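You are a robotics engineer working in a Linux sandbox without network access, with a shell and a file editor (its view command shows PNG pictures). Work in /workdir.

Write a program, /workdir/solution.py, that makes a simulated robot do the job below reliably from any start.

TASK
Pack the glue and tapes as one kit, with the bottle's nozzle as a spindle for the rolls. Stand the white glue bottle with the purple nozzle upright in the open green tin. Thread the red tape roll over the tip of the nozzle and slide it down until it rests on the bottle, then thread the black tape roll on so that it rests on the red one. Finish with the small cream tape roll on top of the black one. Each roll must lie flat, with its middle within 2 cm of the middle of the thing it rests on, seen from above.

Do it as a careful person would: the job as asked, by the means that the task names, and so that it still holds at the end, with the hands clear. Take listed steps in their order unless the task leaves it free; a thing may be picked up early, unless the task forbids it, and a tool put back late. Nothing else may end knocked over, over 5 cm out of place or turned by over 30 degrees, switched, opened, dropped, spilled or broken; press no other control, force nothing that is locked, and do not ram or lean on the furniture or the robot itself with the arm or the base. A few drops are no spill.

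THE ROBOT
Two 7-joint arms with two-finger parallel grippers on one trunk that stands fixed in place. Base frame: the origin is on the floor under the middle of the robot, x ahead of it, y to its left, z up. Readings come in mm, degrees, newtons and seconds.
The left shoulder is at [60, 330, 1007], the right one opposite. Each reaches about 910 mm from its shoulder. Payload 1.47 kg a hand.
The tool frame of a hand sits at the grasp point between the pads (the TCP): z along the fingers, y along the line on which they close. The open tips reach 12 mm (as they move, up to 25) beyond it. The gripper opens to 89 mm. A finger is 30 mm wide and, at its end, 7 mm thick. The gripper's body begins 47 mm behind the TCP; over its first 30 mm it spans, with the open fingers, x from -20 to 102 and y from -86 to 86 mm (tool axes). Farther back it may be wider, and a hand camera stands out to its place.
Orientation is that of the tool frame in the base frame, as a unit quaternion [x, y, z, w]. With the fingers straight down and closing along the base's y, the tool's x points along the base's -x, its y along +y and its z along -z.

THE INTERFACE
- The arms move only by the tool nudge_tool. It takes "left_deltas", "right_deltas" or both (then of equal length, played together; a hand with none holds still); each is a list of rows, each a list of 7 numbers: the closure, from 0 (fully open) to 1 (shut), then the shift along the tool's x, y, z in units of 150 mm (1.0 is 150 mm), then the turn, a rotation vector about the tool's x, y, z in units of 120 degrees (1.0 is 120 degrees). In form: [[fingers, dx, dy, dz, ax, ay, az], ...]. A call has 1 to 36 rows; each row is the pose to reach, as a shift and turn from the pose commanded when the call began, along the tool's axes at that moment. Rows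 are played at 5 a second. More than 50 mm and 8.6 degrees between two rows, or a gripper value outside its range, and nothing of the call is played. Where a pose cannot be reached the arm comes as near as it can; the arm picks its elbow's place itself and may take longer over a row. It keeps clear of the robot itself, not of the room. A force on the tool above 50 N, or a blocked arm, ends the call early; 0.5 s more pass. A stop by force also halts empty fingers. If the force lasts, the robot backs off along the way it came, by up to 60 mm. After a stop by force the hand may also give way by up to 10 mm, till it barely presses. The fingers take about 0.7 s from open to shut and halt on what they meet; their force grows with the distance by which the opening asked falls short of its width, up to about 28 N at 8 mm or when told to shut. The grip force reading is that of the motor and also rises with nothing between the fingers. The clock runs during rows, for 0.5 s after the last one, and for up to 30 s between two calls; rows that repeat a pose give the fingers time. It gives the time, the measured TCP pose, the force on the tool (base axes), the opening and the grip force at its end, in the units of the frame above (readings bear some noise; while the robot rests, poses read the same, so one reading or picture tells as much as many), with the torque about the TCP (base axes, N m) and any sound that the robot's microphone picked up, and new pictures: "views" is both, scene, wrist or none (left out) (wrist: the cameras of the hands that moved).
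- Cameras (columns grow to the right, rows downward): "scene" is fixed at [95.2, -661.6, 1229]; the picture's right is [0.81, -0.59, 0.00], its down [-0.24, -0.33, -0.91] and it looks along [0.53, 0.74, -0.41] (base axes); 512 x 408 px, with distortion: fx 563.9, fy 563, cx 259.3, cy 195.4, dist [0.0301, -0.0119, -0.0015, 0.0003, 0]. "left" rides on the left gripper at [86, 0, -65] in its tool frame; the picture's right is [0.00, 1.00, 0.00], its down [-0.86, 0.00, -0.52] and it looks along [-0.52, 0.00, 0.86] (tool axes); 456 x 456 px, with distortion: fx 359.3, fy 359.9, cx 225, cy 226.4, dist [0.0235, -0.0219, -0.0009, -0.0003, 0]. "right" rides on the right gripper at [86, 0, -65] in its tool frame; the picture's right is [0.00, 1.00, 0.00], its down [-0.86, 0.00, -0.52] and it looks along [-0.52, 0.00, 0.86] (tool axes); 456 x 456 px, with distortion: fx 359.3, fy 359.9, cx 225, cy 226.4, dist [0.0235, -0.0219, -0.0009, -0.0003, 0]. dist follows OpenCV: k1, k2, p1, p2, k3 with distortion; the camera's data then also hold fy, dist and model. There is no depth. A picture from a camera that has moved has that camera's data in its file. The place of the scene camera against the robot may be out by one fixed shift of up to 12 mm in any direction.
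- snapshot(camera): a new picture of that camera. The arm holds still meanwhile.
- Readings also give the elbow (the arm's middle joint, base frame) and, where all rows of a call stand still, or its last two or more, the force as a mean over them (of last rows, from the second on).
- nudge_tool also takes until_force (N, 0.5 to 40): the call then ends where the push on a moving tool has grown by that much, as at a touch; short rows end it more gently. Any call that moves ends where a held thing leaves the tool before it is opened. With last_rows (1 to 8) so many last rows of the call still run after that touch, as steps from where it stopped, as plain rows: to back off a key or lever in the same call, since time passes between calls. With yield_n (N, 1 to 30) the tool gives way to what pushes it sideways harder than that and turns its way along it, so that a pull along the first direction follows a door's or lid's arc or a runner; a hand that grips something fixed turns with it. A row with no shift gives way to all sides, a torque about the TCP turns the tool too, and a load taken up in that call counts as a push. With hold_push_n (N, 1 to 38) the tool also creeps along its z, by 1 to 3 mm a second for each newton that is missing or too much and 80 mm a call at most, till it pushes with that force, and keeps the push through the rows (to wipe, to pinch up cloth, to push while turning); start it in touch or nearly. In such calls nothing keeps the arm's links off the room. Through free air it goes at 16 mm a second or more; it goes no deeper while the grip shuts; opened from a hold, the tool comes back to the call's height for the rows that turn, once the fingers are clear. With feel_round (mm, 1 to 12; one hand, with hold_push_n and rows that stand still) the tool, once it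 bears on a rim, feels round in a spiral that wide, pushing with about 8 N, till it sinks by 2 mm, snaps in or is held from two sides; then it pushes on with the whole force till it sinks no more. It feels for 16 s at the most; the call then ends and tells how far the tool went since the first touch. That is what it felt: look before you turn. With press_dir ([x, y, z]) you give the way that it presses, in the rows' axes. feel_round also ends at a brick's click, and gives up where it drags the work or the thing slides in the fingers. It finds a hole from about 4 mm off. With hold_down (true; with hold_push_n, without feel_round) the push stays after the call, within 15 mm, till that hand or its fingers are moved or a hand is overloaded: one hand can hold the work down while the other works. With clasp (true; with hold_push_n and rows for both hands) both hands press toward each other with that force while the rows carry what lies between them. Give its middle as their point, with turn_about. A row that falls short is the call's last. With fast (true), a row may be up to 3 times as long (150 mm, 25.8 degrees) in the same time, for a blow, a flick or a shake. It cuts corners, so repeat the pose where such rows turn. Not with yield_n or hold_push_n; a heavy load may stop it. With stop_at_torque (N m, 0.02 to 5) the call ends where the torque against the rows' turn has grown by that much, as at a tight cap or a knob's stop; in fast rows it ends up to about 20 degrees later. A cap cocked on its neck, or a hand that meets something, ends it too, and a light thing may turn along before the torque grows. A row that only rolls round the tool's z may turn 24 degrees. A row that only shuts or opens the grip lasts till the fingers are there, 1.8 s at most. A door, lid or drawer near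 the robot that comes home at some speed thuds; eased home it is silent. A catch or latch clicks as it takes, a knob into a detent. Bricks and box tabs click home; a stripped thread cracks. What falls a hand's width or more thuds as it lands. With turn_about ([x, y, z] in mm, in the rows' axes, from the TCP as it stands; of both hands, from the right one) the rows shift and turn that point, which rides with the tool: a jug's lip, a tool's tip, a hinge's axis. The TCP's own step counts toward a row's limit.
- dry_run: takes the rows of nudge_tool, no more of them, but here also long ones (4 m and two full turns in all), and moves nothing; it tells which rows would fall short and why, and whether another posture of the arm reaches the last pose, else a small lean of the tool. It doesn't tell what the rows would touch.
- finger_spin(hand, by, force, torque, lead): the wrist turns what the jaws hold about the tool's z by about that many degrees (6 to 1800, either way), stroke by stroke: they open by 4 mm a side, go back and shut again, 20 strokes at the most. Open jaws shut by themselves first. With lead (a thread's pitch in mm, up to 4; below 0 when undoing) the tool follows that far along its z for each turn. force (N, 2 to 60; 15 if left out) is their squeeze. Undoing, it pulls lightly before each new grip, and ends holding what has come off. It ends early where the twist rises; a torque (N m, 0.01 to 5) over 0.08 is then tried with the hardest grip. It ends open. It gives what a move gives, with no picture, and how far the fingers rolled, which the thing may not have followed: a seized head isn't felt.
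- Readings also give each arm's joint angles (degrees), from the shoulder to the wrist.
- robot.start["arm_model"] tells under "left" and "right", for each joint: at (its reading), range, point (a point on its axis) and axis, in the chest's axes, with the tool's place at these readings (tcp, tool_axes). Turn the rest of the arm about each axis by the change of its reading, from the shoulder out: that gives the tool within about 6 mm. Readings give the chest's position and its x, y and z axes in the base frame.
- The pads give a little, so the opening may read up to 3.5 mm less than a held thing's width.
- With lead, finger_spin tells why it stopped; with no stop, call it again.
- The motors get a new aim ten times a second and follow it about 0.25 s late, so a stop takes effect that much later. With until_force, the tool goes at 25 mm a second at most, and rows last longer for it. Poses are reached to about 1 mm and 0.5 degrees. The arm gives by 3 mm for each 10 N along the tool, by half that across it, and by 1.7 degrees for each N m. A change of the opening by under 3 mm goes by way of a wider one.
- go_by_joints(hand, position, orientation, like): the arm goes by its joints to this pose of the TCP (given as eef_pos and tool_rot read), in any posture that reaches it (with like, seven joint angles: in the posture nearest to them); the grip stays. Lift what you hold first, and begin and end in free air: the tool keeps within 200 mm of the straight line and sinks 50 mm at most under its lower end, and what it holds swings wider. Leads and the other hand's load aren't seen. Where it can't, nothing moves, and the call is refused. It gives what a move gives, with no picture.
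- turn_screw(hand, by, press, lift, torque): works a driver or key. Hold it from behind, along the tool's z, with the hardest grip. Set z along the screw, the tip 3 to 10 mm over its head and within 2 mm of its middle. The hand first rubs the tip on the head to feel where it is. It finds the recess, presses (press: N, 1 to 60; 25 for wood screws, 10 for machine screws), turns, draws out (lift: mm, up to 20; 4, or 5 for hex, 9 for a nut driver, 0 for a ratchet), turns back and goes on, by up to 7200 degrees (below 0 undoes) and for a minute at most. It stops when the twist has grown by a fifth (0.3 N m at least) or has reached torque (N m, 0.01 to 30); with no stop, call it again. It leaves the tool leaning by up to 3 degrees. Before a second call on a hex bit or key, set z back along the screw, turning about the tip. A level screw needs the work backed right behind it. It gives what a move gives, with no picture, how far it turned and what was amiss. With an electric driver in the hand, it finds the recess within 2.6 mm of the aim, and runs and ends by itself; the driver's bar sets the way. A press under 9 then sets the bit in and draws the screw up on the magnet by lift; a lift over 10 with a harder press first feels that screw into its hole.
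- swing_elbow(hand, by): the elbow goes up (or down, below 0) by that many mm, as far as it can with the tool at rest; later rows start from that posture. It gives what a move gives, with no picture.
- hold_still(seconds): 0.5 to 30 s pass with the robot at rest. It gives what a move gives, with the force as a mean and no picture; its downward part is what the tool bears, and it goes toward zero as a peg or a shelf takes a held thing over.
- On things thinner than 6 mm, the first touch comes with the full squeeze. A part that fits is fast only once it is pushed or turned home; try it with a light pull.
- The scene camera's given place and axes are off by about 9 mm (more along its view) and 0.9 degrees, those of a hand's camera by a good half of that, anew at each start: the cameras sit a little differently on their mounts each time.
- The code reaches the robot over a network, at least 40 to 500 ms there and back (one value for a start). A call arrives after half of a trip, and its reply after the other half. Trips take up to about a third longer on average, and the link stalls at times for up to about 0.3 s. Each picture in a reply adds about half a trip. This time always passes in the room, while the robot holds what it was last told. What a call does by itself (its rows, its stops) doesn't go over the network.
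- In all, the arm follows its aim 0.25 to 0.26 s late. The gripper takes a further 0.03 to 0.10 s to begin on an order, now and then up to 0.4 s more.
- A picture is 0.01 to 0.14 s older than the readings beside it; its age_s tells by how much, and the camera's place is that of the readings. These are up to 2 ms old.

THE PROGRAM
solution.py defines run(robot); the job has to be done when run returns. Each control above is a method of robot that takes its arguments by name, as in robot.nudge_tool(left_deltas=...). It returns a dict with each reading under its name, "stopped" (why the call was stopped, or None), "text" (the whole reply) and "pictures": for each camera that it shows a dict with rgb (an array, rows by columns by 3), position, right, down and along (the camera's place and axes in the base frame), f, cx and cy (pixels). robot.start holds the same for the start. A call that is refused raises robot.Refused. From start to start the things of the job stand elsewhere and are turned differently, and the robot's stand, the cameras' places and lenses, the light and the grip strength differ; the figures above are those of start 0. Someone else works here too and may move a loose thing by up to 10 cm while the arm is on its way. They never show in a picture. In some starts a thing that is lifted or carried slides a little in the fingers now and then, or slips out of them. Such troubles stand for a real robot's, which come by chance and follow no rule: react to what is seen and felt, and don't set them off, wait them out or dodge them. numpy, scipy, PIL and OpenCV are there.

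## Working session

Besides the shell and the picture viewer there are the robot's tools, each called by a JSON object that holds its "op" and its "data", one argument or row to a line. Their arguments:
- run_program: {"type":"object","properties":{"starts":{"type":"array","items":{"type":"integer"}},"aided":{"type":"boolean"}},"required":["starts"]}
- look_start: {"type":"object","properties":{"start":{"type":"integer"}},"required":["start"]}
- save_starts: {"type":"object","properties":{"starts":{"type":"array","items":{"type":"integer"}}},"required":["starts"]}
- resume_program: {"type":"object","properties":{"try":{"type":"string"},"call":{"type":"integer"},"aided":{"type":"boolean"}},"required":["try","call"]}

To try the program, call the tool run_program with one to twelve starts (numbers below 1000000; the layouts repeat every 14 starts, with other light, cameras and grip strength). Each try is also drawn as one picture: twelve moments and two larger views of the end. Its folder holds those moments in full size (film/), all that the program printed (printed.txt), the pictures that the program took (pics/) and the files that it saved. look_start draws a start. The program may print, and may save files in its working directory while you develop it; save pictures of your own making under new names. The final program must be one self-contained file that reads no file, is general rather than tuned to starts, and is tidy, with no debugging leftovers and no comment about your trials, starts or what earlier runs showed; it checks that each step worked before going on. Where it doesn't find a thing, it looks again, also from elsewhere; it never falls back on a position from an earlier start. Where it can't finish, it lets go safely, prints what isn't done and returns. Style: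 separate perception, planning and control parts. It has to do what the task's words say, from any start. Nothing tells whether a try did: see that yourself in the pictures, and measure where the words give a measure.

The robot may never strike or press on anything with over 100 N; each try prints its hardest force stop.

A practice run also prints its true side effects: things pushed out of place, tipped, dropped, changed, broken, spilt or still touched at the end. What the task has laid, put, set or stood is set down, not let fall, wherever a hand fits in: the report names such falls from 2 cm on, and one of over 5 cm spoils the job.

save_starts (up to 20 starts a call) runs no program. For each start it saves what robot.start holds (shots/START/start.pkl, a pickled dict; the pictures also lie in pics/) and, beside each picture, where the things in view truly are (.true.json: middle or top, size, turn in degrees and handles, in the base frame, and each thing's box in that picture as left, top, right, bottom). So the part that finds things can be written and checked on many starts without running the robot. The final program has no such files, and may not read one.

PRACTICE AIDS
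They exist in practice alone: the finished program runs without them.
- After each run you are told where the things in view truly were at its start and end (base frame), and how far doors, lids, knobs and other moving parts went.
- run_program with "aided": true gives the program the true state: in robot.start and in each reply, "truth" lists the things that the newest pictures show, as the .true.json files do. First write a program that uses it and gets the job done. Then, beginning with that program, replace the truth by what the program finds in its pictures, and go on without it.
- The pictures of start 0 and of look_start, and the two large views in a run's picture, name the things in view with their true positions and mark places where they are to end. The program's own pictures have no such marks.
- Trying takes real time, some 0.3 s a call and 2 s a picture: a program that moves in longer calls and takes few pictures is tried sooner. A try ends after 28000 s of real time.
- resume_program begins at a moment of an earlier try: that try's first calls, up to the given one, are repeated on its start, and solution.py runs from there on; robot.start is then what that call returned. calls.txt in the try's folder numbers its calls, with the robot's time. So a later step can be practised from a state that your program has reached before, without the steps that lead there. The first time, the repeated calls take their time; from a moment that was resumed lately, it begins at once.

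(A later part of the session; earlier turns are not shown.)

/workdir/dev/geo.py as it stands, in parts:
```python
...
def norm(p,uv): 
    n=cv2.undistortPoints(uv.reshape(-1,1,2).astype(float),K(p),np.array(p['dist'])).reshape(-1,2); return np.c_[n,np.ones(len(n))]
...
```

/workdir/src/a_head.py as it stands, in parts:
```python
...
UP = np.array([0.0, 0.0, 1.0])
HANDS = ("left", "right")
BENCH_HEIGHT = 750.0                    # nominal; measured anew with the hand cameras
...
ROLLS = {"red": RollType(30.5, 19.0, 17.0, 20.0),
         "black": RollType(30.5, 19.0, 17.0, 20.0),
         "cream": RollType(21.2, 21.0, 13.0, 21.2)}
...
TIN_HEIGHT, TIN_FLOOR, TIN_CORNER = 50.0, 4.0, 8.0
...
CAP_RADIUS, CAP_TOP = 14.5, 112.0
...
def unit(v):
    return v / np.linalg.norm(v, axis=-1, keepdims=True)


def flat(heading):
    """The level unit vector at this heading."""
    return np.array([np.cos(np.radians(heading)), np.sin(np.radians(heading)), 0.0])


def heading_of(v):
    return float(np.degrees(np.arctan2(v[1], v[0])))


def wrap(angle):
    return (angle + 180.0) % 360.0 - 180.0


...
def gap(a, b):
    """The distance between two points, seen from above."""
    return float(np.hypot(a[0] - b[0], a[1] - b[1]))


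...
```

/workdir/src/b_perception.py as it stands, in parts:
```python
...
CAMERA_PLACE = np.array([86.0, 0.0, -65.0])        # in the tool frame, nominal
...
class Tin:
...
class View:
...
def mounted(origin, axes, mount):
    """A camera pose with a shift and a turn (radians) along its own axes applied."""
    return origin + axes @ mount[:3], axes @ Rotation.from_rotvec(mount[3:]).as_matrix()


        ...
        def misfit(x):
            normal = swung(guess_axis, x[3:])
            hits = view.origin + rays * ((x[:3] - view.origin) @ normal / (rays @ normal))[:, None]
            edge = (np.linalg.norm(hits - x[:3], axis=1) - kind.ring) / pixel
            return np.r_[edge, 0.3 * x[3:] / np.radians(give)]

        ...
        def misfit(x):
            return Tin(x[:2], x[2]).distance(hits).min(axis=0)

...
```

```bash
cd /workdir; cat > src/b2_calib.py <<'E'

# --- the hand cameras' mounts ---------------------------------------------------------

MOUNT_SPREAD = np.r_[3.5, 3.5, 5.0, np.radians([0.4, 0.4, 0.4])]


def feature_height(name):
    """The height of a thing's sighted feature over the surface that it stands on."""
    return CAP_TOP if name == "bottle" else ROLLS[name].height


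def calibrate(records):
    """Find a camera's mount and the bench's height from (view, name, point) records
    of things at rest on the bench. Gives these and each record's misfit."""
    names = sorted({name for _, name, _ in records})
    bearings = [unit(point - view.origin) @ view.axes for view, _, point in records]

    def misfits(x):
        errors = []
        for (view, name, _), bearing in zip(records, bearings):
            at = 7 + 2 * names.index(name)
            origin, axes = mounted(*view.reported, x[:6])
            offset = (np.r_[x[at:at + 2], x[6] + feature_height(name)] - origin) @ axes
            errors.append(offset - bearing * (offset @ bearing))
        return np.array(errors)

    def residuals(x):
        return np.r_[misfits(x).ravel() / 0.5, x[:6] / MOUNT_SPREAD / 2, (x[6] - BENCH_HEIGHT) / 20]

    places = [np.median([p[:2] for _, n, p in records if n == name], axis=0) for name in names]
    start = np.r_[np.zeros(6), BENCH_HEIGHT, np.concatenate(places)]
    scale = np.r_[MOUNT_SPREAD, np.full(len(start) - 6, 3.0)]
    fit = least_squares(residuals, start, loss="soft_l1", f_scale=2.0, x_scale=scale)
    return fit.x[:6], float(fit.x[6]), np.linalg.norm(misfits(fit.x), axis=1)

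E
cat > src/c_planning.py <<'E'

# ======================================================================================
# Planning
# ======================================================================================

OPEN_WIDTH = 89.0
CAMERA_PITCH = 31.2                     # between the camera's axis and the fingers


@dataclass
class Pose:
    position: np.ndarray
    axes: np.ndarray                    # the tool's x, y and z as columns

    def shifted(self, shift):
        return Pose(self.position + shift, self.axes)

    def raised(self, height):
        return self.shifted(UP * height)

    def turned(self, turn, about):
        """This pose after a rotation (a matrix) about a point."""
        return Pose(about + turn @ (self.position - about), turn @ self.axes)

    def to_base(self, points):
        return self.position + points @ self.axes.T

    def to_tool(self, points):
        return (points - self.position) @ self.axes


def tool_axes(heading, tilt):
    """Fingers down and leaning by tilt toward the heading, with the camera on that side."""
    cos, sin = np.cos(np.radians(tilt)), np.sin(np.radians(tilt))
    x, z = cos * flat(heading) + sin * UP, sin * flat(heading) - cos * UP
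    return np.column_stack([x, np.cross(z, x), z])


def turn_about(axis, angle):
    """The matrix of a rotation by an angle (radians) about a unit axis."""
    cross = np.array([[0, -axis[2], axis[1]], [axis[2], 0, -axis[0]], [-axis[1], axis[0], 0]])
    return np.eye(3) + np.sin(angle) * cross + (1 - np.cos(angle)) * cross @ cross


class Kinematics:
    """An arm's joint chain, for telling which poses it reaches at ease."""

    def __init__(self, start, hand):
        model = start["arm_model"][hand]
        chest, chest_axes = np.array(start["chest position"]), np.array(start["chest axes"])
        self.side = 1.0 if hand == "left" else -1.0
        self.zero, self.limits = np.array(model["at"]), np.array(model["range"])
        self.points = chest + np.array(model["point"]) @ chest_axes
        self.axes = unit(np.array(model["axis"]) @ chest_axes)
        self.tool = Pose(chest + np.array(model["tcp"]) @ chest_axes,
                         (np.array(model["tool_axes"]) @ chest_axes).T)
        self.shoulder = self.points[0]

    def bearing(self, point):
        return heading_of(np.asarray(point)[:2] - self.shoulder[:2])

    def forward(self, joints):
        """The tool's pose and its Jacobian."""
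        turn, shift, points, axes = np.eye(3), np.zeros(3), [], []
        for point, axis, angle in zip(self.points, self.axes, np.radians(joints - self.zero)):
            points.append(turn @ point + shift)
            axes.append(turn @ axis)
            turn = turn @ turn_about(axis, angle)
            shift = points[-1] - turn @ point
        pose = Pose(turn @ self.tool.position + shift, turn @ self.tool.axes)
        return pose, np.vstack([np.cross(axes, pose.position - np.array(points)).T / 300, np.transpose(axes)])

    def solve(self, pose):
        """Joint angles for a pose with the elbow up, or None."""
        bearing = self.bearing(pose.position)
        roll = wrap(heading_of(pose.axes[:, 0] + pose.axes[:, 2]) - bearing)
        joints = np.array([-self.side * bearing, 20, 0, 100, 0, 50, self.side * roll], float)
        weights = np.array([1, 1, 0.15, 1, 1, 1, 1])
        for _ in range(30):
            now, jacobian = self.forward(joints)
            error = np.r_[(pose.position - now.position) / 300,
                          Rotation.from_matrix(pose.axes @ now.axes.T).as_rotvec()]
            if np.linalg.norm(error) < 0.004:
                inside = (joints > self.limits[:, 0] + 12) & (joints < self.limits[:, 1] - 12)
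                return joints if inside.all() else None
            jacobian = jacobian * weights
            step = weights * (jacobian.T @ np.linalg.solve(jacobian @ jacobian.T + 0.002 * np.eye(6), error))
            joints = joints + np.degrees(step) / max(1.0, np.abs(step).max() / 0.5)
        return None

    def strain(self, pose):
        """0 for an easy pose, more near a stretched elbow or a straight wrist, inf out of reach."""
        joints = self.solve(pose)
        if joints is None or joints[3] < 38:
            return np.inf
        return max(0, 60 - joints[3]) / 20 + max(0, 20 - joints[5]) / 20 + max(0, abs(joints[4]) - 45) / 45


# --- the hand's shape and what is in its way ------------------------------------------

def tip_reach(width):
    """How far the fingertips reach past the TCP; they swing forward as they close."""
    return np.sqrt(55.0 ** 2 - (width / 2 - 9.0) ** 2) - 30.0


def box_points(xs, ys, zs, step):
    ticks = [np.linspace(low, high, int(np.ceil(abs(high - low) / step)) + 1) for low, high in (xs, ys, zs)]
    return np.stack(np.meshgrid(*ticks), -1).reshape(-1, 3)


def hand_points(opening, width):
    """Points that fill the hand, in the tool frame, as it closes from opening to width."""
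    half, tip = opening / 2, tip_reach(width)
    finger = np.vstack([box_points((-15, 15), (half, half + 7), (tip - 10, tip), 7),
                        box_points((-15, 15), (half, half + 14), (tip - 42, tip - 12), 8),
                        box_points((-10, 10), (half, half + 20), (tip - 52, tip - 42), 10),
                        box_points((-8, 8), (half + 10, half + 34), (-50, -42), 12),
                        box_points((-8, 8), (half + 20, half + 45), (-80, -58), 12)])
    return np.vstack([finger, finger * [1, -1, 1],
                      box_points((-27, 27), (-53, 53), (-100, -45), 18),
                      box_points((-40, 40), (-53, 53), (-200, -110), 23),
                      box_points((-58, -38), (-20, 20), (-120, -82), 20),
                      box_points((70, 108), (-16, 16), (-102, -62), 19),
                      box_points((-70, 45), (-55, 55), (-290, -215), 28)])


@dataclass
class Surroundings:
    """The bench, the tin, and the other things as upright posts (x, y, radius, top)."""
    bench: float
    tin: Tin
    posts: list

    def clearance(self, points):
        def beside(level, top):
            return np.hypot(np.maximum(level, 0), np.maximum(points[:, 2] - top, 0)).min()

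        wall = np.abs(self.tin.distance(points) + 1.5) - 1.5
        return min([beside(wall, self.bench + TIN_HEIGHT)]
                   + [beside(np.hypot(points[:, 0] - x, points[:, 1] - y) - radius, top)
                      for x, y, radius, top in self.posts])


# --- grasps and viewpoints ------------------------------------------------------------

@dataclass(frozen=True)
class Grasp:
    """A grip on an upright round thing, across its diameter."""
    hand: str
    heading: float
    tilt: float
    width: float
    opening: float

    def pose(self, point, heading=None):
        """The tool's pose where the thing's axis goes through point, the fingers' lowest level."""
        axes = tool_axes(self.heading if heading is None else heading, self.tilt)
        pad = point + UP * (15 * axes[2, 0] - 10 * axes[2, 2])
        return Pose(pad - axes[:, 2] * (tip_reach(self.width) - 10), axes)


def plan_grasp(arms, point, width, lift, goals, surroundings, failed=()):
    """The easiest clear grasp at point that can also be lifted and brought to the goals."""
    options = []
    for spare in (22.0, 12.0):
        opening = min(width + spare, OPEN_WIDTH)
        shape = hand_points(opening, width)
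        for hand, arm in arms.items():
            distance = gap(point, arm.shoulder)
            for tilt in (0, 10, 15, 20, 25, 30, 35, 40, 45, 50) if distance < 900 else ():
                for swing in range(-120, 121, 10):
                    grasp = Grasp(hand, arm.bearing(point) + swing, tilt, width, opening)
                    clear = surroundings.clearance(grasp.pose(point).to_base(shape))
                    retry = sum(old.hand == hand and abs(wrap(old.heading - grasp.heading)) < 25 for old in failed)
                    if clear > 1.5:
                        options.append((max(0, 14 - clear) / 4 + abs(swing) / 45 + abs(tilt - 25) / 25 + 2 * retry
                                        + (22 - spare) / 12 + max(0, -arm.side * point[1]) / 100, grasp))
    best, least, goal_strain = None, np.inf, {}
    for cost, grasp in sorted(options, key=lambda option: option[0]):
        if cost >= least:
            break
        arm, key = arms[grasp.hand], (grasp.hand, grasp.tilt)
        if key not in goal_strain:
            goal_strain[key] = max(arm.strain(grasp.pose(goal, arm.bearing(goal))) for goal in goals)
        cost += goal_strain[key]
        for height in (0.0, lift):
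            if cost < least:
                cost += arm.strain(grasp.pose(point).raised(height)) / 2
        if cost < least:
            best, least = grasp, cost
    return best


def viewpoint(arm, target, height, swing=0.0, tilt=30.0, aside=0.0, ahead=0.0):
    """A reachable pose at this height whose camera sees the target, so many degrees
    aside and ahead of its axis; swing turns the hand from the line to the shoulder."""
    axes = tool_axes(arm.bearing(target) + swing, tilt)
    pitch = np.radians(CAMERA_PITCH - ahead)
    sight = axes @ np.array([-np.sin(pitch), np.tan(np.radians(aside)), np.cos(pitch)])
    offset = axes @ CAMERA_PLACE
    camera = target + sight * (height + offset[2] - target[2]) / sight[2]
    for back in (0, 30, 60, 90, 120, 160):
        pose = Pose(camera - offset - back * flat(arm.bearing(target)), axes)
        if arm.strain(pose) < np.inf:
            return pose
    return None

E
cat > src/d_control.py <<'E'

# ======================================================================================
# Control
# ======================================================================================

ROW_TIME, MOST_ROWS, ROW_SHIFT, ROW_TURN = 0.2, 36, 150.0, 120.0


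class Setback(Exception):
    """A step went wrong in a way that a new look and a new try may mend."""


class Arm:
    """Moves one hand and keeps its commanded pose and its latest readings."""

    def __init__(self, robot, hand):
        self.robot, self.hand = robot, hand
        self.kinematics = Kinematics(robot.start, hand)
        self.readings = robot.start
        self.pose = self.measured()
        self.closure = float(np.clip(1 - self.width() / OPEN_WIDTH, 0, 1))

    def measured(self):
        return Pose(np.array(self.readings[self.hand + "_eef_pos"], float),
                    Rotation.from_quat(self.readings[self.hand + "_tool_rot"]).as_matrix())

    def width(self):
        return float(self.readings[self.hand + "_gripper_width"])

    def picture(self):
        """The picture that came with the last move, or else a new one."""
        picture = (self.readings.get("pictures") or {}).get(self.hand)
        self.readings = {**self.readings, "pictures": None}
        return picture or self.robot.snapshot(camera=self.hand)["pictures"][self.hand]

    def _settle(self, target):
        """Note where a call left the hand; tell whether it got to the target."""
        now = self.measured()
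        turn = Rotation.from_matrix(target.axes.T @ now.axes).magnitude()
        arrived = (not self.readings["stopped"] and np.degrees(turn) < 3
                   and np.linalg.norm(now.position - target.position) < 6)
        self.pose = target if arrived else now
        return arrived

    def _play(self, poses, look, **options):
        rows = [[self.closure, *(self.pose.to_tool(pose.position) / ROW_SHIFT),
                 *(Rotation.from_matrix(self.pose.axes.T @ pose.axes).as_rotvec(degrees=True) / ROW_TURN)]
                for pose in poses]
        self.readings = self.robot.nudge_tool(**{self.hand + "_deltas": np.array(rows).tolist()},
                                              views="wrist" if look else "none", **options)
        return self._settle(poses[-1])

    def move(self, target, speed=150.0, look=False, touch=None):
        """Go along a straight line, starting and ending gently; with touch (N), only up to
        a contact. Tells whether the hand arrived."""
        start, shift = self.pose, target.position - self.pose.position
        turn = Rotation.from_matrix(start.axes.T @ target.axes).as_rotvec()
        count = int(max(1, np.linalg.norm(shift) / (speed * ROW_TIME), np.degrees(np.linalg.norm(turn)) / 5.0) + 0.99)
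        shares = np.arange(1, count + 1) / count
        if touch is None:
            shares = shares * shares * (3 - 2 * shares)
        poses = [Pose(start.position + share * shift, start.axes @ Rotation.from_rotvec(share * turn).as_matrix())
                 for share in shares]
        options = {} if touch is None else {"until_force": touch}
        return all(self._play(poses[i:i + MOST_ROWS], look and i + MOST_ROWS >= count, **options)
                   for i in range(0, count, MOST_ROWS))

    def go(self, target, **options):
        """A move through free air that has to arrive."""
        if not self.move(target, **options):
            raise Setback(f"the {self.hand} hand did not arrive ({self.readings['stopped'] or 'out of reach'})")

    def travel(self, target):
        """Go high over the bench by the joints, which also brings the elbow up again."""
        joints = self.kinematics.solve(target)
        try:
            self.readings = self.robot.go_by_joints(
                hand=self.hand, position=target.position.tolist(),
                orientation=Rotation.from_matrix(target.axes).as_quat().tolist(),
                **({} if joints is None else {"like": joints.tolist()}))
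            if self._settle(target):
                return
        except self.robot.Refused:
            pass
        self.go(target)

    def rise(self, height, speed=120.0):
        """Go straight up to this height, if the hand is below it."""
        if self.pose.position[2] < height - 1:
            self.move(self.pose.raised(height - self.pose.position[2]), speed)

    def set_opening(self, width, look=False, steps=1):
        """Bring the fingers to this opening, in so many equal steps."""
        closures = np.linspace(self.closure, 1 - width / OPEN_WIDTH, steps + 1)[1:]
        self.closure = float(closures[-1])
        rows = [[float(np.clip(closure, 0, 1))] + [0.0] * 6 for closure in closures]
        self.readings = self.robot.nudge_tool(**{self.hand + "_deltas": rows}, views="wrist" if look else "none")

    def preset_opening(self, width):
        """Let the fingers go to this opening during the next move."""
        self.closure = float(np.clip(1 - width / OPEN_WIDTH, 0, 1))

E
cat > dev/wrap.py <<'E'


# ---------------- development recorder (not part of the solution) ----------------
import pickle as _pk, os as _os, time as _tm
_run = run
class _Rec:
    def __init__(s, r):
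        s.r = r; s.start = r.start; s.Refused = r.Refused; s.log = []; s.n = 0; s.last = dict(r.start); s.prev = None
        if 'arm_model' not in s.start: print('no arm model', list(s.start))
    def __getattr__(s, name):
        f = getattr(s.r, name)
        def call(**k):
            s.n += 1
            try: o = f(**k)
            except s.Refused as e:
                print(f'#{s.n} {name} REFUSED {e}'); raise
            s.last.update(o)
            h = k.get('hand') or k.get('camera') or ('left' if 'left_deltas' in k else 'right')
            if h not in ('left', 'right'): h = 'left'
            L = s.last
            line = f"#{s.n} {name[:5]} {h[0]} t{L['time_s']} {[round(v) for v in L[h+'_eef_pos']]} w{L[h+'_gripper_width']} Fz{L[h+'_force'][2]} J{[round(v) for v in L[h+'_joint angles']]}"
            if o.get('stopped'): line += ' STOP ' + o['stopped'][:110]
            line += ''.join(' ' + str(v)[:120] for kk, v in o.items() if 'reach' in kk or 'sound' in kk or 'hear' in kk)
            if o.get('pictures'):
                line += ' pic'
                s.log.append(dict(L, n=s.n, pictures=o['pictures']))
            t = [x for x in o.get('truth') or [] if 'centre' in x and x['name'] in ('glue bottle', 'insulating tape', 'paper tape roll', 'battery tin')]
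            t = ' | '.join(f"{x['name'][:3]} {[round(v) for v in x['centre']]} t{x.get('tilt')}" for x in t)
            if t and t != s.prev: line += '\n      T ' + t; s.prev = t
            print(line)
            return o
        return call
def run(robot):
    r = _Rec(robot)
    try: _run(r)
    finally: _pk.dump(r.log, open('log.pkl', 'wb'))
E
cat > dev/e5.py <<'E'
def run(robot):
    arms={h:Arm(robot,h) for h in HANDS}
    for h,a in arms.items():
        s=a.kinematics.side
        a.travel(Pose(np.array([620,s*255,1070.]),tool_axes(0,30))); a.picture()
        T=[t for t in robot.last['truth'] if 'centre' in t and t['name'] in('insulating tape','paper tape roll')]
        if T:
            t=np.array(min(T,key=lambda t:gap(t['centre'],(580,s*200)))['centre']); t[2]=769
            for sw,ti,asd,ah in((-40,30,14,0),(0,10,-12,-5),(40,30,-14,8),(0,48,10,-12)):
                p=viewpoint(a.kinematics,t,950,sw,ti,asd,ah)
                if p is None: print('none'); continue
                a.travel(p); a.picture()
        a.travel(Pose(np.array([560,s*40,1070.]),tool_axes(-s*20,35))); a.picture()
        a.travel(Pose(np.array([430,s*380,1070.]),tool_axes(0,20)))
E
cat src/a_head.py src/b_perception.py src/b2_calib.py src/c_planning.py src/d_control.py dev/e5.py dev/wrap.py > solution.py
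cat > dev/t_ik.py <<'E'
import pickle,time
exec(''.join(open('src/'+f).read() for f in('a_head.py','b_perception.py','b2_calib.py','c_planning.py')))
import json
for i in range(14):
    s=pickle.load(open(f'shots/{i}/start.pkl','rb')); K={h:Kinematics(s,h) for h in HANDS}
    T=[]
    for c in('scene','left','right'): T+=[t for t in json.load(open(f'shots/{i}/pics/000_{c}.true.json'))['things']]
    g=lambda n:[t for t in T if t['name']==n and ('centre' in t or 'top' in t)]
    tt=g('battery tin')[0]; tin=Tin(np.array((tt.get('centre') or tt['top'])[:2]),tt['yaw'])
    pos={'bottle':g('glue bottle')[0]['centre'],'red':g('insulating tape')[0]['centre'],'black':g('insulating tape')[1]['centre'],'cream':g('paper tape roll')[0]['centre']}
    out=f'{i:2d}'; t0=time.time()
    for k,n in enumerate(pos):
        posts=[(*pos[m][:2],ROLLS[m].radius,771) for m in list(pos)[k+1:]]+([(*tin.centre,31,895)] if k else [])
        S=Surroundings(750,tin,posts); w=29 if k==0 else 2*ROLLS[n].radius
        p=np.array([*pos[n][:2],843 if k==0 else 753.])
        gr=plan_grasp(K,p,w,110 if k==0 else 170,[np.r_[tin.centre,840],np.r_[tin.centre,920]],S)
        if gr is None: out+=' | NONE'; continue
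        j=K[gr.hand].solve(gr.pose(p))
        out+=f' | {n} {gr.hand[0]} sw{gr.heading-K[gr.hand].bearing(p):3.0f} t{gr.tilt} o{gr.opening:.0f} cl{S.clearance(gr.pose(p).to_base(hand_points(gr.opening,w))):3.0f} J4 {j[3]:3.0f} J6 {j[5]:2.0f}'
    print(out,f'{time.time()-t0:.1f}')
E
python3 dev/t_ik.py
```

```text
 0 | bottle r sw  0 t20 o51 cl 89 J4 136 J6 19 | red l sw  0 t15 o83 cl 28 J4 123 J6 16 | black l sw  0 t20 o83 cl 62 J4  97 J6 21 | cream r sw  0 t15 o64 cl202 J4 125 J6 16 1.7
 1 | bottle r sw  0 t20 o51 cl 62 J4 135 J6 19 | red l sw  0 t20 o83 cl146 J4 105 J6 18 | black l sw-10 t20 o83 cl 17 J4 135 J6  6 | cream l sw 50 t25 o64 cl 12 J4 123 J6 26 1.4
 2 | bottle r sw  0 t25 o51 cl153 J4 112 J6 19 | red l sw  0 t20 o83 cl 22 J4 115 J6 13 | black l sw  0 t10 o83 cl 21 J4 131 J6 20 | cream r sw  0 t15 o64 cl 30 J4 132 J6 13 1.7
 3 | bottle r sw  0 t25 o51 cl129 J4 112 J6 19 | red l sw  0 t20 o83 cl 20 J4  98 J6 21 | black l sw  0 t15 o83 cl172 J4 119 J6 18 | cream r sw  0 t10 o64 cl203 J4 131 J6 20 1.4
 4 | bottle r sw  0 t25 o51 cl 79 J4 108 J6 21 | red l sw  0 t20 o83 cl 63 J4 114 J6 14 | black l sw  0 t30 o83 cl159 J4  63 J6 24 | cream r sw  0 t20 o64 cl125 J4 108 J6 17 1.2
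 5 | bottle r sw  0 t25 o51 cl 66 J4 118 J6 17 | red l sw  0 t25 o83 cl 69 J4  85 J6 20 | black l sw  0 t15 o83 cl145 J4 124 J6 16 | cream r sw  0 t20 o64 cl203 J4 101 J6 20 1.2
 6 | bottle r sw  0 t25 o51 cl260 J4  80 J6 32 | red l sw  0 t15 o83 cl 33 J4 118 J6 18 | black l sw  0 t30 o83 cl124 J4  65 J6 23 | cream r sw  0 t20 o64 cl117 J4 134 J6  5 1.2
 7 | bottle r sw  0 t25 o51 cl 73 J4 105 J6 22 | red l sw  0 t15 o83 cl 82 J4 126 J6 15 | black l sw  0 t20 o83 cl240 J4  99 J6 20 | cream r sw  0 t20 o64 cl169 J4 115 J6 14 1.5
 8 | bottle r sw  0 t20 o51 cl 78 J4 128 J6 21 | red l sw  0 t10 o83 cl 40 J4 130 J6 20 | black l sw  0 t20 o83 cl 80 J4 113 J6 14 | cream r sw  0 t15 o64 cl 79 J4 131 J6 13 1.4
 9 | bottle r sw  0 t25 o51 cl 65 J4 115 J6 18 | red l sw  0 t15 o83 cl 27 J4 116 J6 19 | black l sw  0 t15 o83 cl 33 J4 122 J6 16 | cream r sw  0 t25 o64 cl107 J4 118 J6  5 1.6
10 | bottle r sw  0 t25 o51 cl 83 J4  71 J6 36 | red l sw  0 t20 o83 cl 26 J4 100 J6 20 | black l sw  0 t20 o83 cl210 J4  99 J6 20 | cream r sw  0 t25 o64 cl137 J4  96 J6 16 1.4
11 | bottle r sw  0 t25 o51 cl 80 J4 107 J6 21 | red l sw  0 t15 o83 cl 65 J4 132 J6 13 | black l sw  0 t15 o83 cl221 J4 115 J6 20 | cream r sw  0 t15 o64 cl 28 J4 115 J6 20 2.0
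12 | bottle r sw  0 t25 o51 cl335 J4  74 J6 34 | red l sw  0 t25 o83 cl 55 J4  66 J6 29 | black l sw  0 t15 o83 cl 49 J4 118 J6 18 | cream r sw  0 t25 o64 cl 98 J4 121 J6  4 1.0
13 | bottle r sw  0 t25 o51 cl 93 J4 102 J6 23 | red l sw  0 t35 o83 cl 87 J4  58 J6 20 | black l sw  0 t25 o83 cl126 J4 115 J6  6 | cream r sw  0 t20 o64 cl 47 J4  99 J6 20 1.3
```

{"op": "run_program", "data": {
  "starts": [1,2,3,4,6,7,8,9,10,11,12,13],
  "aided": true
}}

```text
start 1: the program crashed; ended at 13 s after 8 calls; force stops 0; side effects: none; picture: runs/007_start1/film.png
truly, at the start (base frame, mm): glue bottle middle [490.0, -40.0, 820.0], turned 35.0 degrees; battery tin top [620.0, 20.0, 754.0], turned -90.0 degrees; insulating tape middle [711.0, 336.0, 759.0], turned 84.0 degrees; insulating tape middle [547.0, 154.0, 759.0], turned 94.0 degrees; paper tape roll middle [514.0, 39.0, 760.0], turned -171.0 degrees; battery tin middle [620.0, 20.0, 775.0], turned -90.0 degrees; anticlockwise propeller middle [739.0, 685.0, 980.0], turned -90.0 degrees; earphone splitter middle [766.0, 424.0, 753.0], turned 165.0 degrees
truly, at the end (base frame, mm): glue bottle middle [490.0, -40.0, 820.0], turned 35.0 degrees; battery tin top [620.0, 20.0, 754.0], turned -90.0 degrees; insulating tape middle [711.0, 336.0, 759.0], turned 84.0 degrees; insulating tape middle [547.0, 154.0, 759.0], turned 94.0 degrees; paper tape roll middle [514.0, 39.0, 760.0], turned -171.0 degrees; battery tin middle [620.0, 20.0, 775.0], turned -90.0 degrees; data cable middle [776.0, -62.0, 753.0]; usb plug middle [823.0, -12.0, 754.0], turned 17.0 degrees; transmitter power switch middle [846.0, 239.0, 810.0], slid to 0.0 (shut 0.0, open 8.0); roll trim slider middle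 [895.0, 233.0, 813.0], slid to -0.0 (shut -8.0, open 8.0)
truly, parts that move: transmitter power switch slides from 0 (shut) to 8 (open) mm: 0 at the start, 0 to 0 on the way, 0 at the end; roll trim slider slides from -8 (shut) to 8 (open) mm: -0 at the start, -0 to -0 on the way, -0 at the end; bind button slides from 0 (shut) to 2 (open) mm: -0 at the start, -0 to -0 on the way, -0 at the end; front right motor turns from 0 (shut) to 360 (open) degrees: -0 at the start, -0 to -0 on the way, -0 at the end; pitch stick turns from 0 (shut) to 24 (open) degrees: 0 at the start, 0 to 0 on the way, 0 at the end; yaw trim slider slides from -8 (shut) to 8 (open) mm: -0 at the start, -0 to -0 on the way, -0 at the end; pitch trim slider slides from -8 (shut) to 8 (open) mm: -0 at the start, -0 to -0 on the way, -0 at the end; roll gimbal turns from 0 (shut) to 24 (open) degrees: -0 at the start, -0 to -0 on the way, -0 at the end
#1 go_by l t3.6 [620, 255, 1070] w88.8 Fz-0.3 J[6, -4, 3, 116, -7, 39, 13]
      T glu [490, -40, 820] t0 | ins [711, 336, 759] t0 | ins [547, 154, 759] t0 | pap [514, 39, 760] t0 | bat [620, 20, 775] t0
#2 snaps l t3.6 [620, 255, 1070] w88.8 Fz-0.3 J[6, -4, 3, 116, -7, 39, 13] pic
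#3 go_by l t6.8 [589, 220, 950] w88.8 Fz0.1 J[4, 4, 0, 121, 38, 42, -81]
#4 snaps l t6.8 [589, 220, 950] w88.8 Fz0.1 J[4, 4, 0, 121, 38, 42, -81] pic
#5 go_by l t9.9 [578, 78, 950] w88.8 Fz-0.2 J[25, 14, 1, 105, -2, 51, 8]
#6 snaps l t9.9 [578, 78, 950] w88.8 Fz-0.2 J[25, 14, 1, 105, -2, 51, 8] pic
#7 go_by_joints REFUSED it found no way there; nothing moved
#8 nudge l t12.7 [515, 64, 951] w88.8 Fz0.3 J[36, 2, 0, 124, -31, 41, 70] row 7 (row 7: the arm would meet the other arm; short by 5.0 mm and 3.0 degrees)
Traceback (most recent call last):
  File "solution.py", line 767, in run
    try: _run(r)
         ~~~~^^^
  File "solution.py", line 730, in run
    a.travel(p); a.picture()
    ~~~~~~~~^^^
  File "solution.py", line 701, in travel
    self.go(target)
    ~~~~~~~^^^^^^^^
  File "solution.py", line 687, in go
    raise Setback(f"the {self.hand} hand did not arrive ({self.readings['stopped'] or 'out of reach'})")
<run_path>.Setback: the left hand did not arrive (out of reach)

start 2: the program ran to its end; ended at 42 s after 26 calls; force stops 0; side effects: none; picture: runs/007_start2/film.png
truly, at the start (base frame, mm): glue bottle middle [695.0, -245.0, 820.0], turned -152.0 degrees; battery tin top [582.0, 17.0, 754.0], turned -19.0 degrees; insulating tape middle [649.0, 161.0, 759.0], turned 13.0 degrees; insulating tape middle [542.0, 185.0, 759.0], turned 24.0 degrees; paper tape roll middle [534.0, -112.0, 760.0], turned -95.0 degrees; battery tin middle [582.0, 17.0, 775.0], turned -19.0 degrees
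truly, at the end (base frame, mm): glue bottle middle [695.0, -245.0, 820.0], turned -152.0 degrees; battery tin top [582.0, 17.0, 754.0], turned -19.0 degrees; insulating tape middle [649.0, 161.0, 759.0], turned 13.0 degrees; insulating tape middle [542.0, 185.0, 759.0], turned 24.0 degrees; paper tape roll middle [534.0, -112.0, 760.0], turned -95.0 degrees
truly, parts that move: transmitter power switch slides from 0 (shut) to 8 (open) mm: 0 at the start, 0 to 0 on the way, 0 at the end; roll trim slider slides from -8 (shut) to 8 (open) mm: -0 at the start, -0 to -0 on the way, -0 at the end; bind button slides from 0 (shut) to 2 (open) mm: -0 at the start, -0 to -0 on the way, -0 at the end; pitch stick turns from 0 (shut) to 24 (open) degrees: 0 at the start, 0 to 0 on the way, 0 at the end; yaw trim slider slides from -8 (shut) to 8 (open) mm: -0 at the start, -0 to -0 on the way, -0 at the end; roll gimbal turns from 0 (shut) to 24 (open) degrees: -0 at the start, -0 to -0 on the way, -0 at the end
#1 go_by l t4.0 [620, 254, 1070] w88.9 Fz0.0 J[16, -4, -7, 116, -8, 39, 14]
      T glu [695, -245, 820] t0 | ins [649, 161, 759] t0 | ins [542, 185, 759] t0 | pap [534, -112, 760] t0 | bat [582, 17, 775] t0
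#2 snaps l t4.0 [620, 254, 1070] w88.9 Fz0.0 J[16, -4, -7, 116, -8, 39, 14] pic
#3 go_by l t6.7 [580, 254, 950] w88.9 Fz-0.1 J[14, 2, -13, 124, 38, 43, -82]
#4 snaps l t6.7 [580, 254, 950] w88.9 Fz-0.1 J[14, 2, -13, 124, 38, 43, -82] pic
#5 go_by l t9.3 [576, 110, 951] w88.9 Fz-0.2 J[26, 11, -2, 109, -1, 50, 7]
#6 snaps l t9.3 [576, 110, 951] w88.9 Fz-0.2 J[26, 11, -2, 109, -1, 50, 7] pic
#7 go_by l t11.6 [500, 91, 950] w88.9 Fz0.1 J[38, -2, -1, 128, -38, 45, 86]
#8 snaps l t11.6 [500, 91, 950] w88.9 Fz0.1 J[38, -2, -1, 128, -38, 45, 86] pic
#9 go_by l t16.6 [524, 243, 950] w88.9 Fz-1.4 J[31, -10, -12, 139, 126, -4, -125]
#10 snaps l t16.6 [524, 243, 950] w88.9 Fz-1.4 J[31, -10, -12, 139, 126, -4, -125] pic
#11 go_by l t20.5 [560, 40, 1069] w88.9 Fz-0.7 J[23, -4, 8, 118, -11, 32, 19]
#12 snaps l t20.5 [560, 40, 1069] w88.9 Fz-0.7 J[23, -4, 8, 118, -11, 32, 19] pic
#13 go_by l t22.1 [430, 380, 1070] w88.9 Fz0.4 J[-9, -37, 0, 139, 4, 58, -11]
#14 go_by r t25.8 [620, -255, 1070] w88.9 Fz0.0 J[10, -4, -1, 116, -7, 38, 14]
#15 snaps r t25.8 [620, -255, 1070] w88.9 Fz0.0 J[10, -4, -1, 116, -7, 38, 14] pic
#16 go_by r t28.0 [518, -35, 950] w88.9 Fz-0.6 J[38, 5, 2, 120, -37, 43, 80]
#17 snaps r t28.0 [518, -35, 950] w88.9 Fz-0.6 J[38, 5, 2, 120, -37, 43, 80] pic
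#18 go_by r t30.6 [609, -145, 950] w88.9 Fz-0.2 J[16, 15, 2, 104, 0, 51, -6]
#19 snaps r t30.6 [609, -145, 950] w88.9 Fz-0.2 J[16, 15, 2, 104, 0, 51, -6] pic
#20 go_by r t32.9 [566, -210, 950] w88.9 Fz-0.2 J[0, 2, 5, 124, 38, 44, -84]
#21 snaps r t32.9 [566, -210, 950] w88.9 Fz-0.2 J[0, 2, 5, 124, 38, 44, -84] pic
#22 go_by r t37.8 [482, -80, 950] w88.9 Fz0.6 J[9, -7, 12, 136, -122, -4, 121]
#23 snaps r t37.8 [482, -80, 950] w88.9 Fz0.6 J[9, -7, 12, 136, -122, -4, 121] pic
#24 go_by r t40.8 [560, -40, 1070] w88.9 Fz0.6 J[24, -4, 8, 118, -12, 32, 19]
#25 snaps r t40.8 [560, -40, 1070] w88.9 Fz0.6 J[24, -4, 8, 118, -12, 32, 19] pic
#26 go_by r t42.3 [430, -380, 1070] w88.9 Fz0.2 J[-9, -37, -1, 139, 4, 58, -11]
      T glu [695, -245, 820] t0 | ins [649, 161, 759] t0 | ins [542, 185, 759] t0 | pap [534, -112, 760] t0

start 3: the program ran to its end; ended at 39 s after 26 calls; force stops 0; side effects: none; picture: runs/007_start3/film.png
truly, at the start (base frame, mm): glue bottle middle [688.0, -200.0, 820.0], turned -25.0 degrees; battery tin top [574.0, 137.0, 754.0], turned 73.0 degrees; insulating tape middle [725.0, 217.0, 759.0], turned -143.0 degrees; insulating tape middle [615.0, 481.0, 759.0], turned 59.0 degrees; paper tape roll middle [553.0, -222.0, 760.0], turned -76.0 degrees; battery tin middle [574.0, 137.0, 775.0], turned 73.0 degrees
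truly, at the end (base frame, mm): glue bottle middle [688.0, -200.0, 820.0], turned -25.0 degrees; battery tin top [574.0, 137.0, 754.0], turned 73.0 degrees; insulating tape middle [725.0, 217.0, 759.0], turned -143.0 degrees; insulating tape middle [615.0, 481.0, 759.0], turned 59.0 degrees; paper tape roll middle [553.0, -222.0, 760.0], turned -76.0 degrees; battery tin middle [574.0, 137.0, 775.0], turned 73.0 degrees
truly, parts that move: transmitter power switch slides from 0 (shut) to 8 (open) mm: 0 at the start, 0 to 0 on the way, 0 at the end; roll trim slider slides from -8 (shut) to 8 (open) mm: -0 at the start, -0 to -0 on the way, -0 at the end; pitch stick turns from 0 (shut) to 24 (open) degrees: 0 at the start, 0 to 0 on the way, 0 at the end; pitch trim slider slides from -8 (shut) to 8 (open) mm: -0 at the start, -0 to -0 on the way, -0 at the end; roll gimbal turns from 0 (shut) to 24 (open) degrees: -0 at the start, -0 to -0 on the way, -0 at the end; right channel knob turns from 0 (shut) to 270 (open) degrees: 0 at the start, 0 to 0 on the way, 0 at the end; antenna turns from 0 (shut) to 90 (open) degrees: 0 at the start, 0 to 0 on the way, 0 at the end; front right motor turns from 0 (shut) to 360 (open) degrees: -0 at the start, -0 to -0 on the way, -0 at the end
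#1 go_by l t3.9 [620, 255, 1070] w88.8 Fz0.4 J[17, -4, -8, 116, -8, 38, 14]
      T glu [688, -200, 820] t0 | ins [725, 217, 759] t0 | ins [615, 481, 759] t0 | pap [553, -222, 760] t0 | bat [574, 137, 775] t0
#2 snaps l t3.9 [620, 255, 1070] w88.8 Fz0.4 J[17, -4, -8, 116, -8, 38, 14] pic
#3 go_by l t6.5 [755, 290, 950] w88.8 Fz-0.2 J[-4, 33, 2, 82, 30, 50, -69]
#4 snaps l t6.5 [755, 290, 950] w88.8 Fz-0.2 J[-4, 33, 2, 82, 30, 50, -69] pic
#5 go_by l t8.8 [769, 147, 950] w88.8 Fz0.4 J[15, 53, -1, 44, 0, 73, 5]
#6 snaps l t8.8 [769, 147, 950] w88.8 Fz0.4 J[15, 53, -1, 44, 0, 73, 5] pic
#7 go_by l t11.1 [696, 118, 950] w88.8 Fz-0.5 J[26, 28, -2, 89, -32, 49, 73]
#8 snaps l t11.1 [696, 118, 950] w88.8 Fz-0.5 J[26, 28, -2, 89, -32, 49, 73] pic
#9 go_by l t13.8 [701, 273, 950] w88.8 Fz-0.8 J[-15, 17, 21, 124, 3, -8, -10]
#10 snaps l t13.8 [701, 273, 950] w88.8 Fz-0.8 J[-15, 17, 21, 124, 3, -8, -10] pic
#11 go_by l t15.7 [560, 40, 1070] w88.8 Fz-0.3 J[31, -4, 0, 118, -13, 32, 21]
#12 snaps l t15.7 [560, 40, 1070] w88.8 Fz-0.3 J[31, -4, 0, 118, -13, 32, 21] pic
#13 go_by l t18.2 [430, 380, 1070] w88.8 Fz-0.8 J[-9, -37, 0, 139, 3, 58, -10]
#14 go_by r t21.4 [620, -254, 1070] w88.7 Fz-0.3 J[4, -4, 5, 116, -6, 39, 12]
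#15 snaps r t21.4 [620, -254, 1070] w88.7 Fz-0.3 J[4, -4, 5, 116, -6, 39, 12] pic
#16 go_by r t23.7 [553, -143, 949] w88.7 Fz0.6 J[12, 2, 16, 124, -39, 43, 82]
#17 snaps r t23.7 [553, -143, 949] w88.7 Fz0.6 J[12, 2, 16, 124, -39, 43, 82] pic
#18 go_by r t26.3 [619, -271, 950] w88.7 Fz0.5 J[2, 12, 4, 108, 0, 50, -6]
#19 snaps r t26.3 [619, -271, 950] w88.7 Fz0.5 J[2, 12, 4, 108, 0, 50, -6] pic
#20 go_by r t28.8 [563, -325, 950] w88.7 Fz-0.9 J[-11, -1, 4, 128, 38, 44, -86]
#21 snaps r t28.8 [563, -325, 950] w88.7 Fz-0.9 J[-11, -1, 4, 128, 38, 44, -86] pic
#22 go_by r t33.8 [510, -179, 950] w88.7 Fz-0.4 J[-3, -10, 13, 139, -127, -4, 127]
#23 snaps r t33.8 [510, -179, 950] w88.7 Fz-0.4 J[-3, -10, 13, 139, -127, -4, 127] pic
#24 go_by r t37.0 [560, -40, 1070] w88.7 Fz1.6 J[24, -4, 8, 118, -12, 31, 20]
#25 snaps r t37.0 [560, -40, 1070] w88.7 Fz1.6 J[24, -4, 8, 118, -12, 31, 20] pic
#26 go_by r t39.3 [431, -380, 1070] w88.7 Fz-0.1 J[-9, -37, 0, 139, 3, 58, -10]

start 4: the program ran to its end; ended at 40 s after 26 calls; force stops 0; side effects: none; picture: runs/007_start4/film.png
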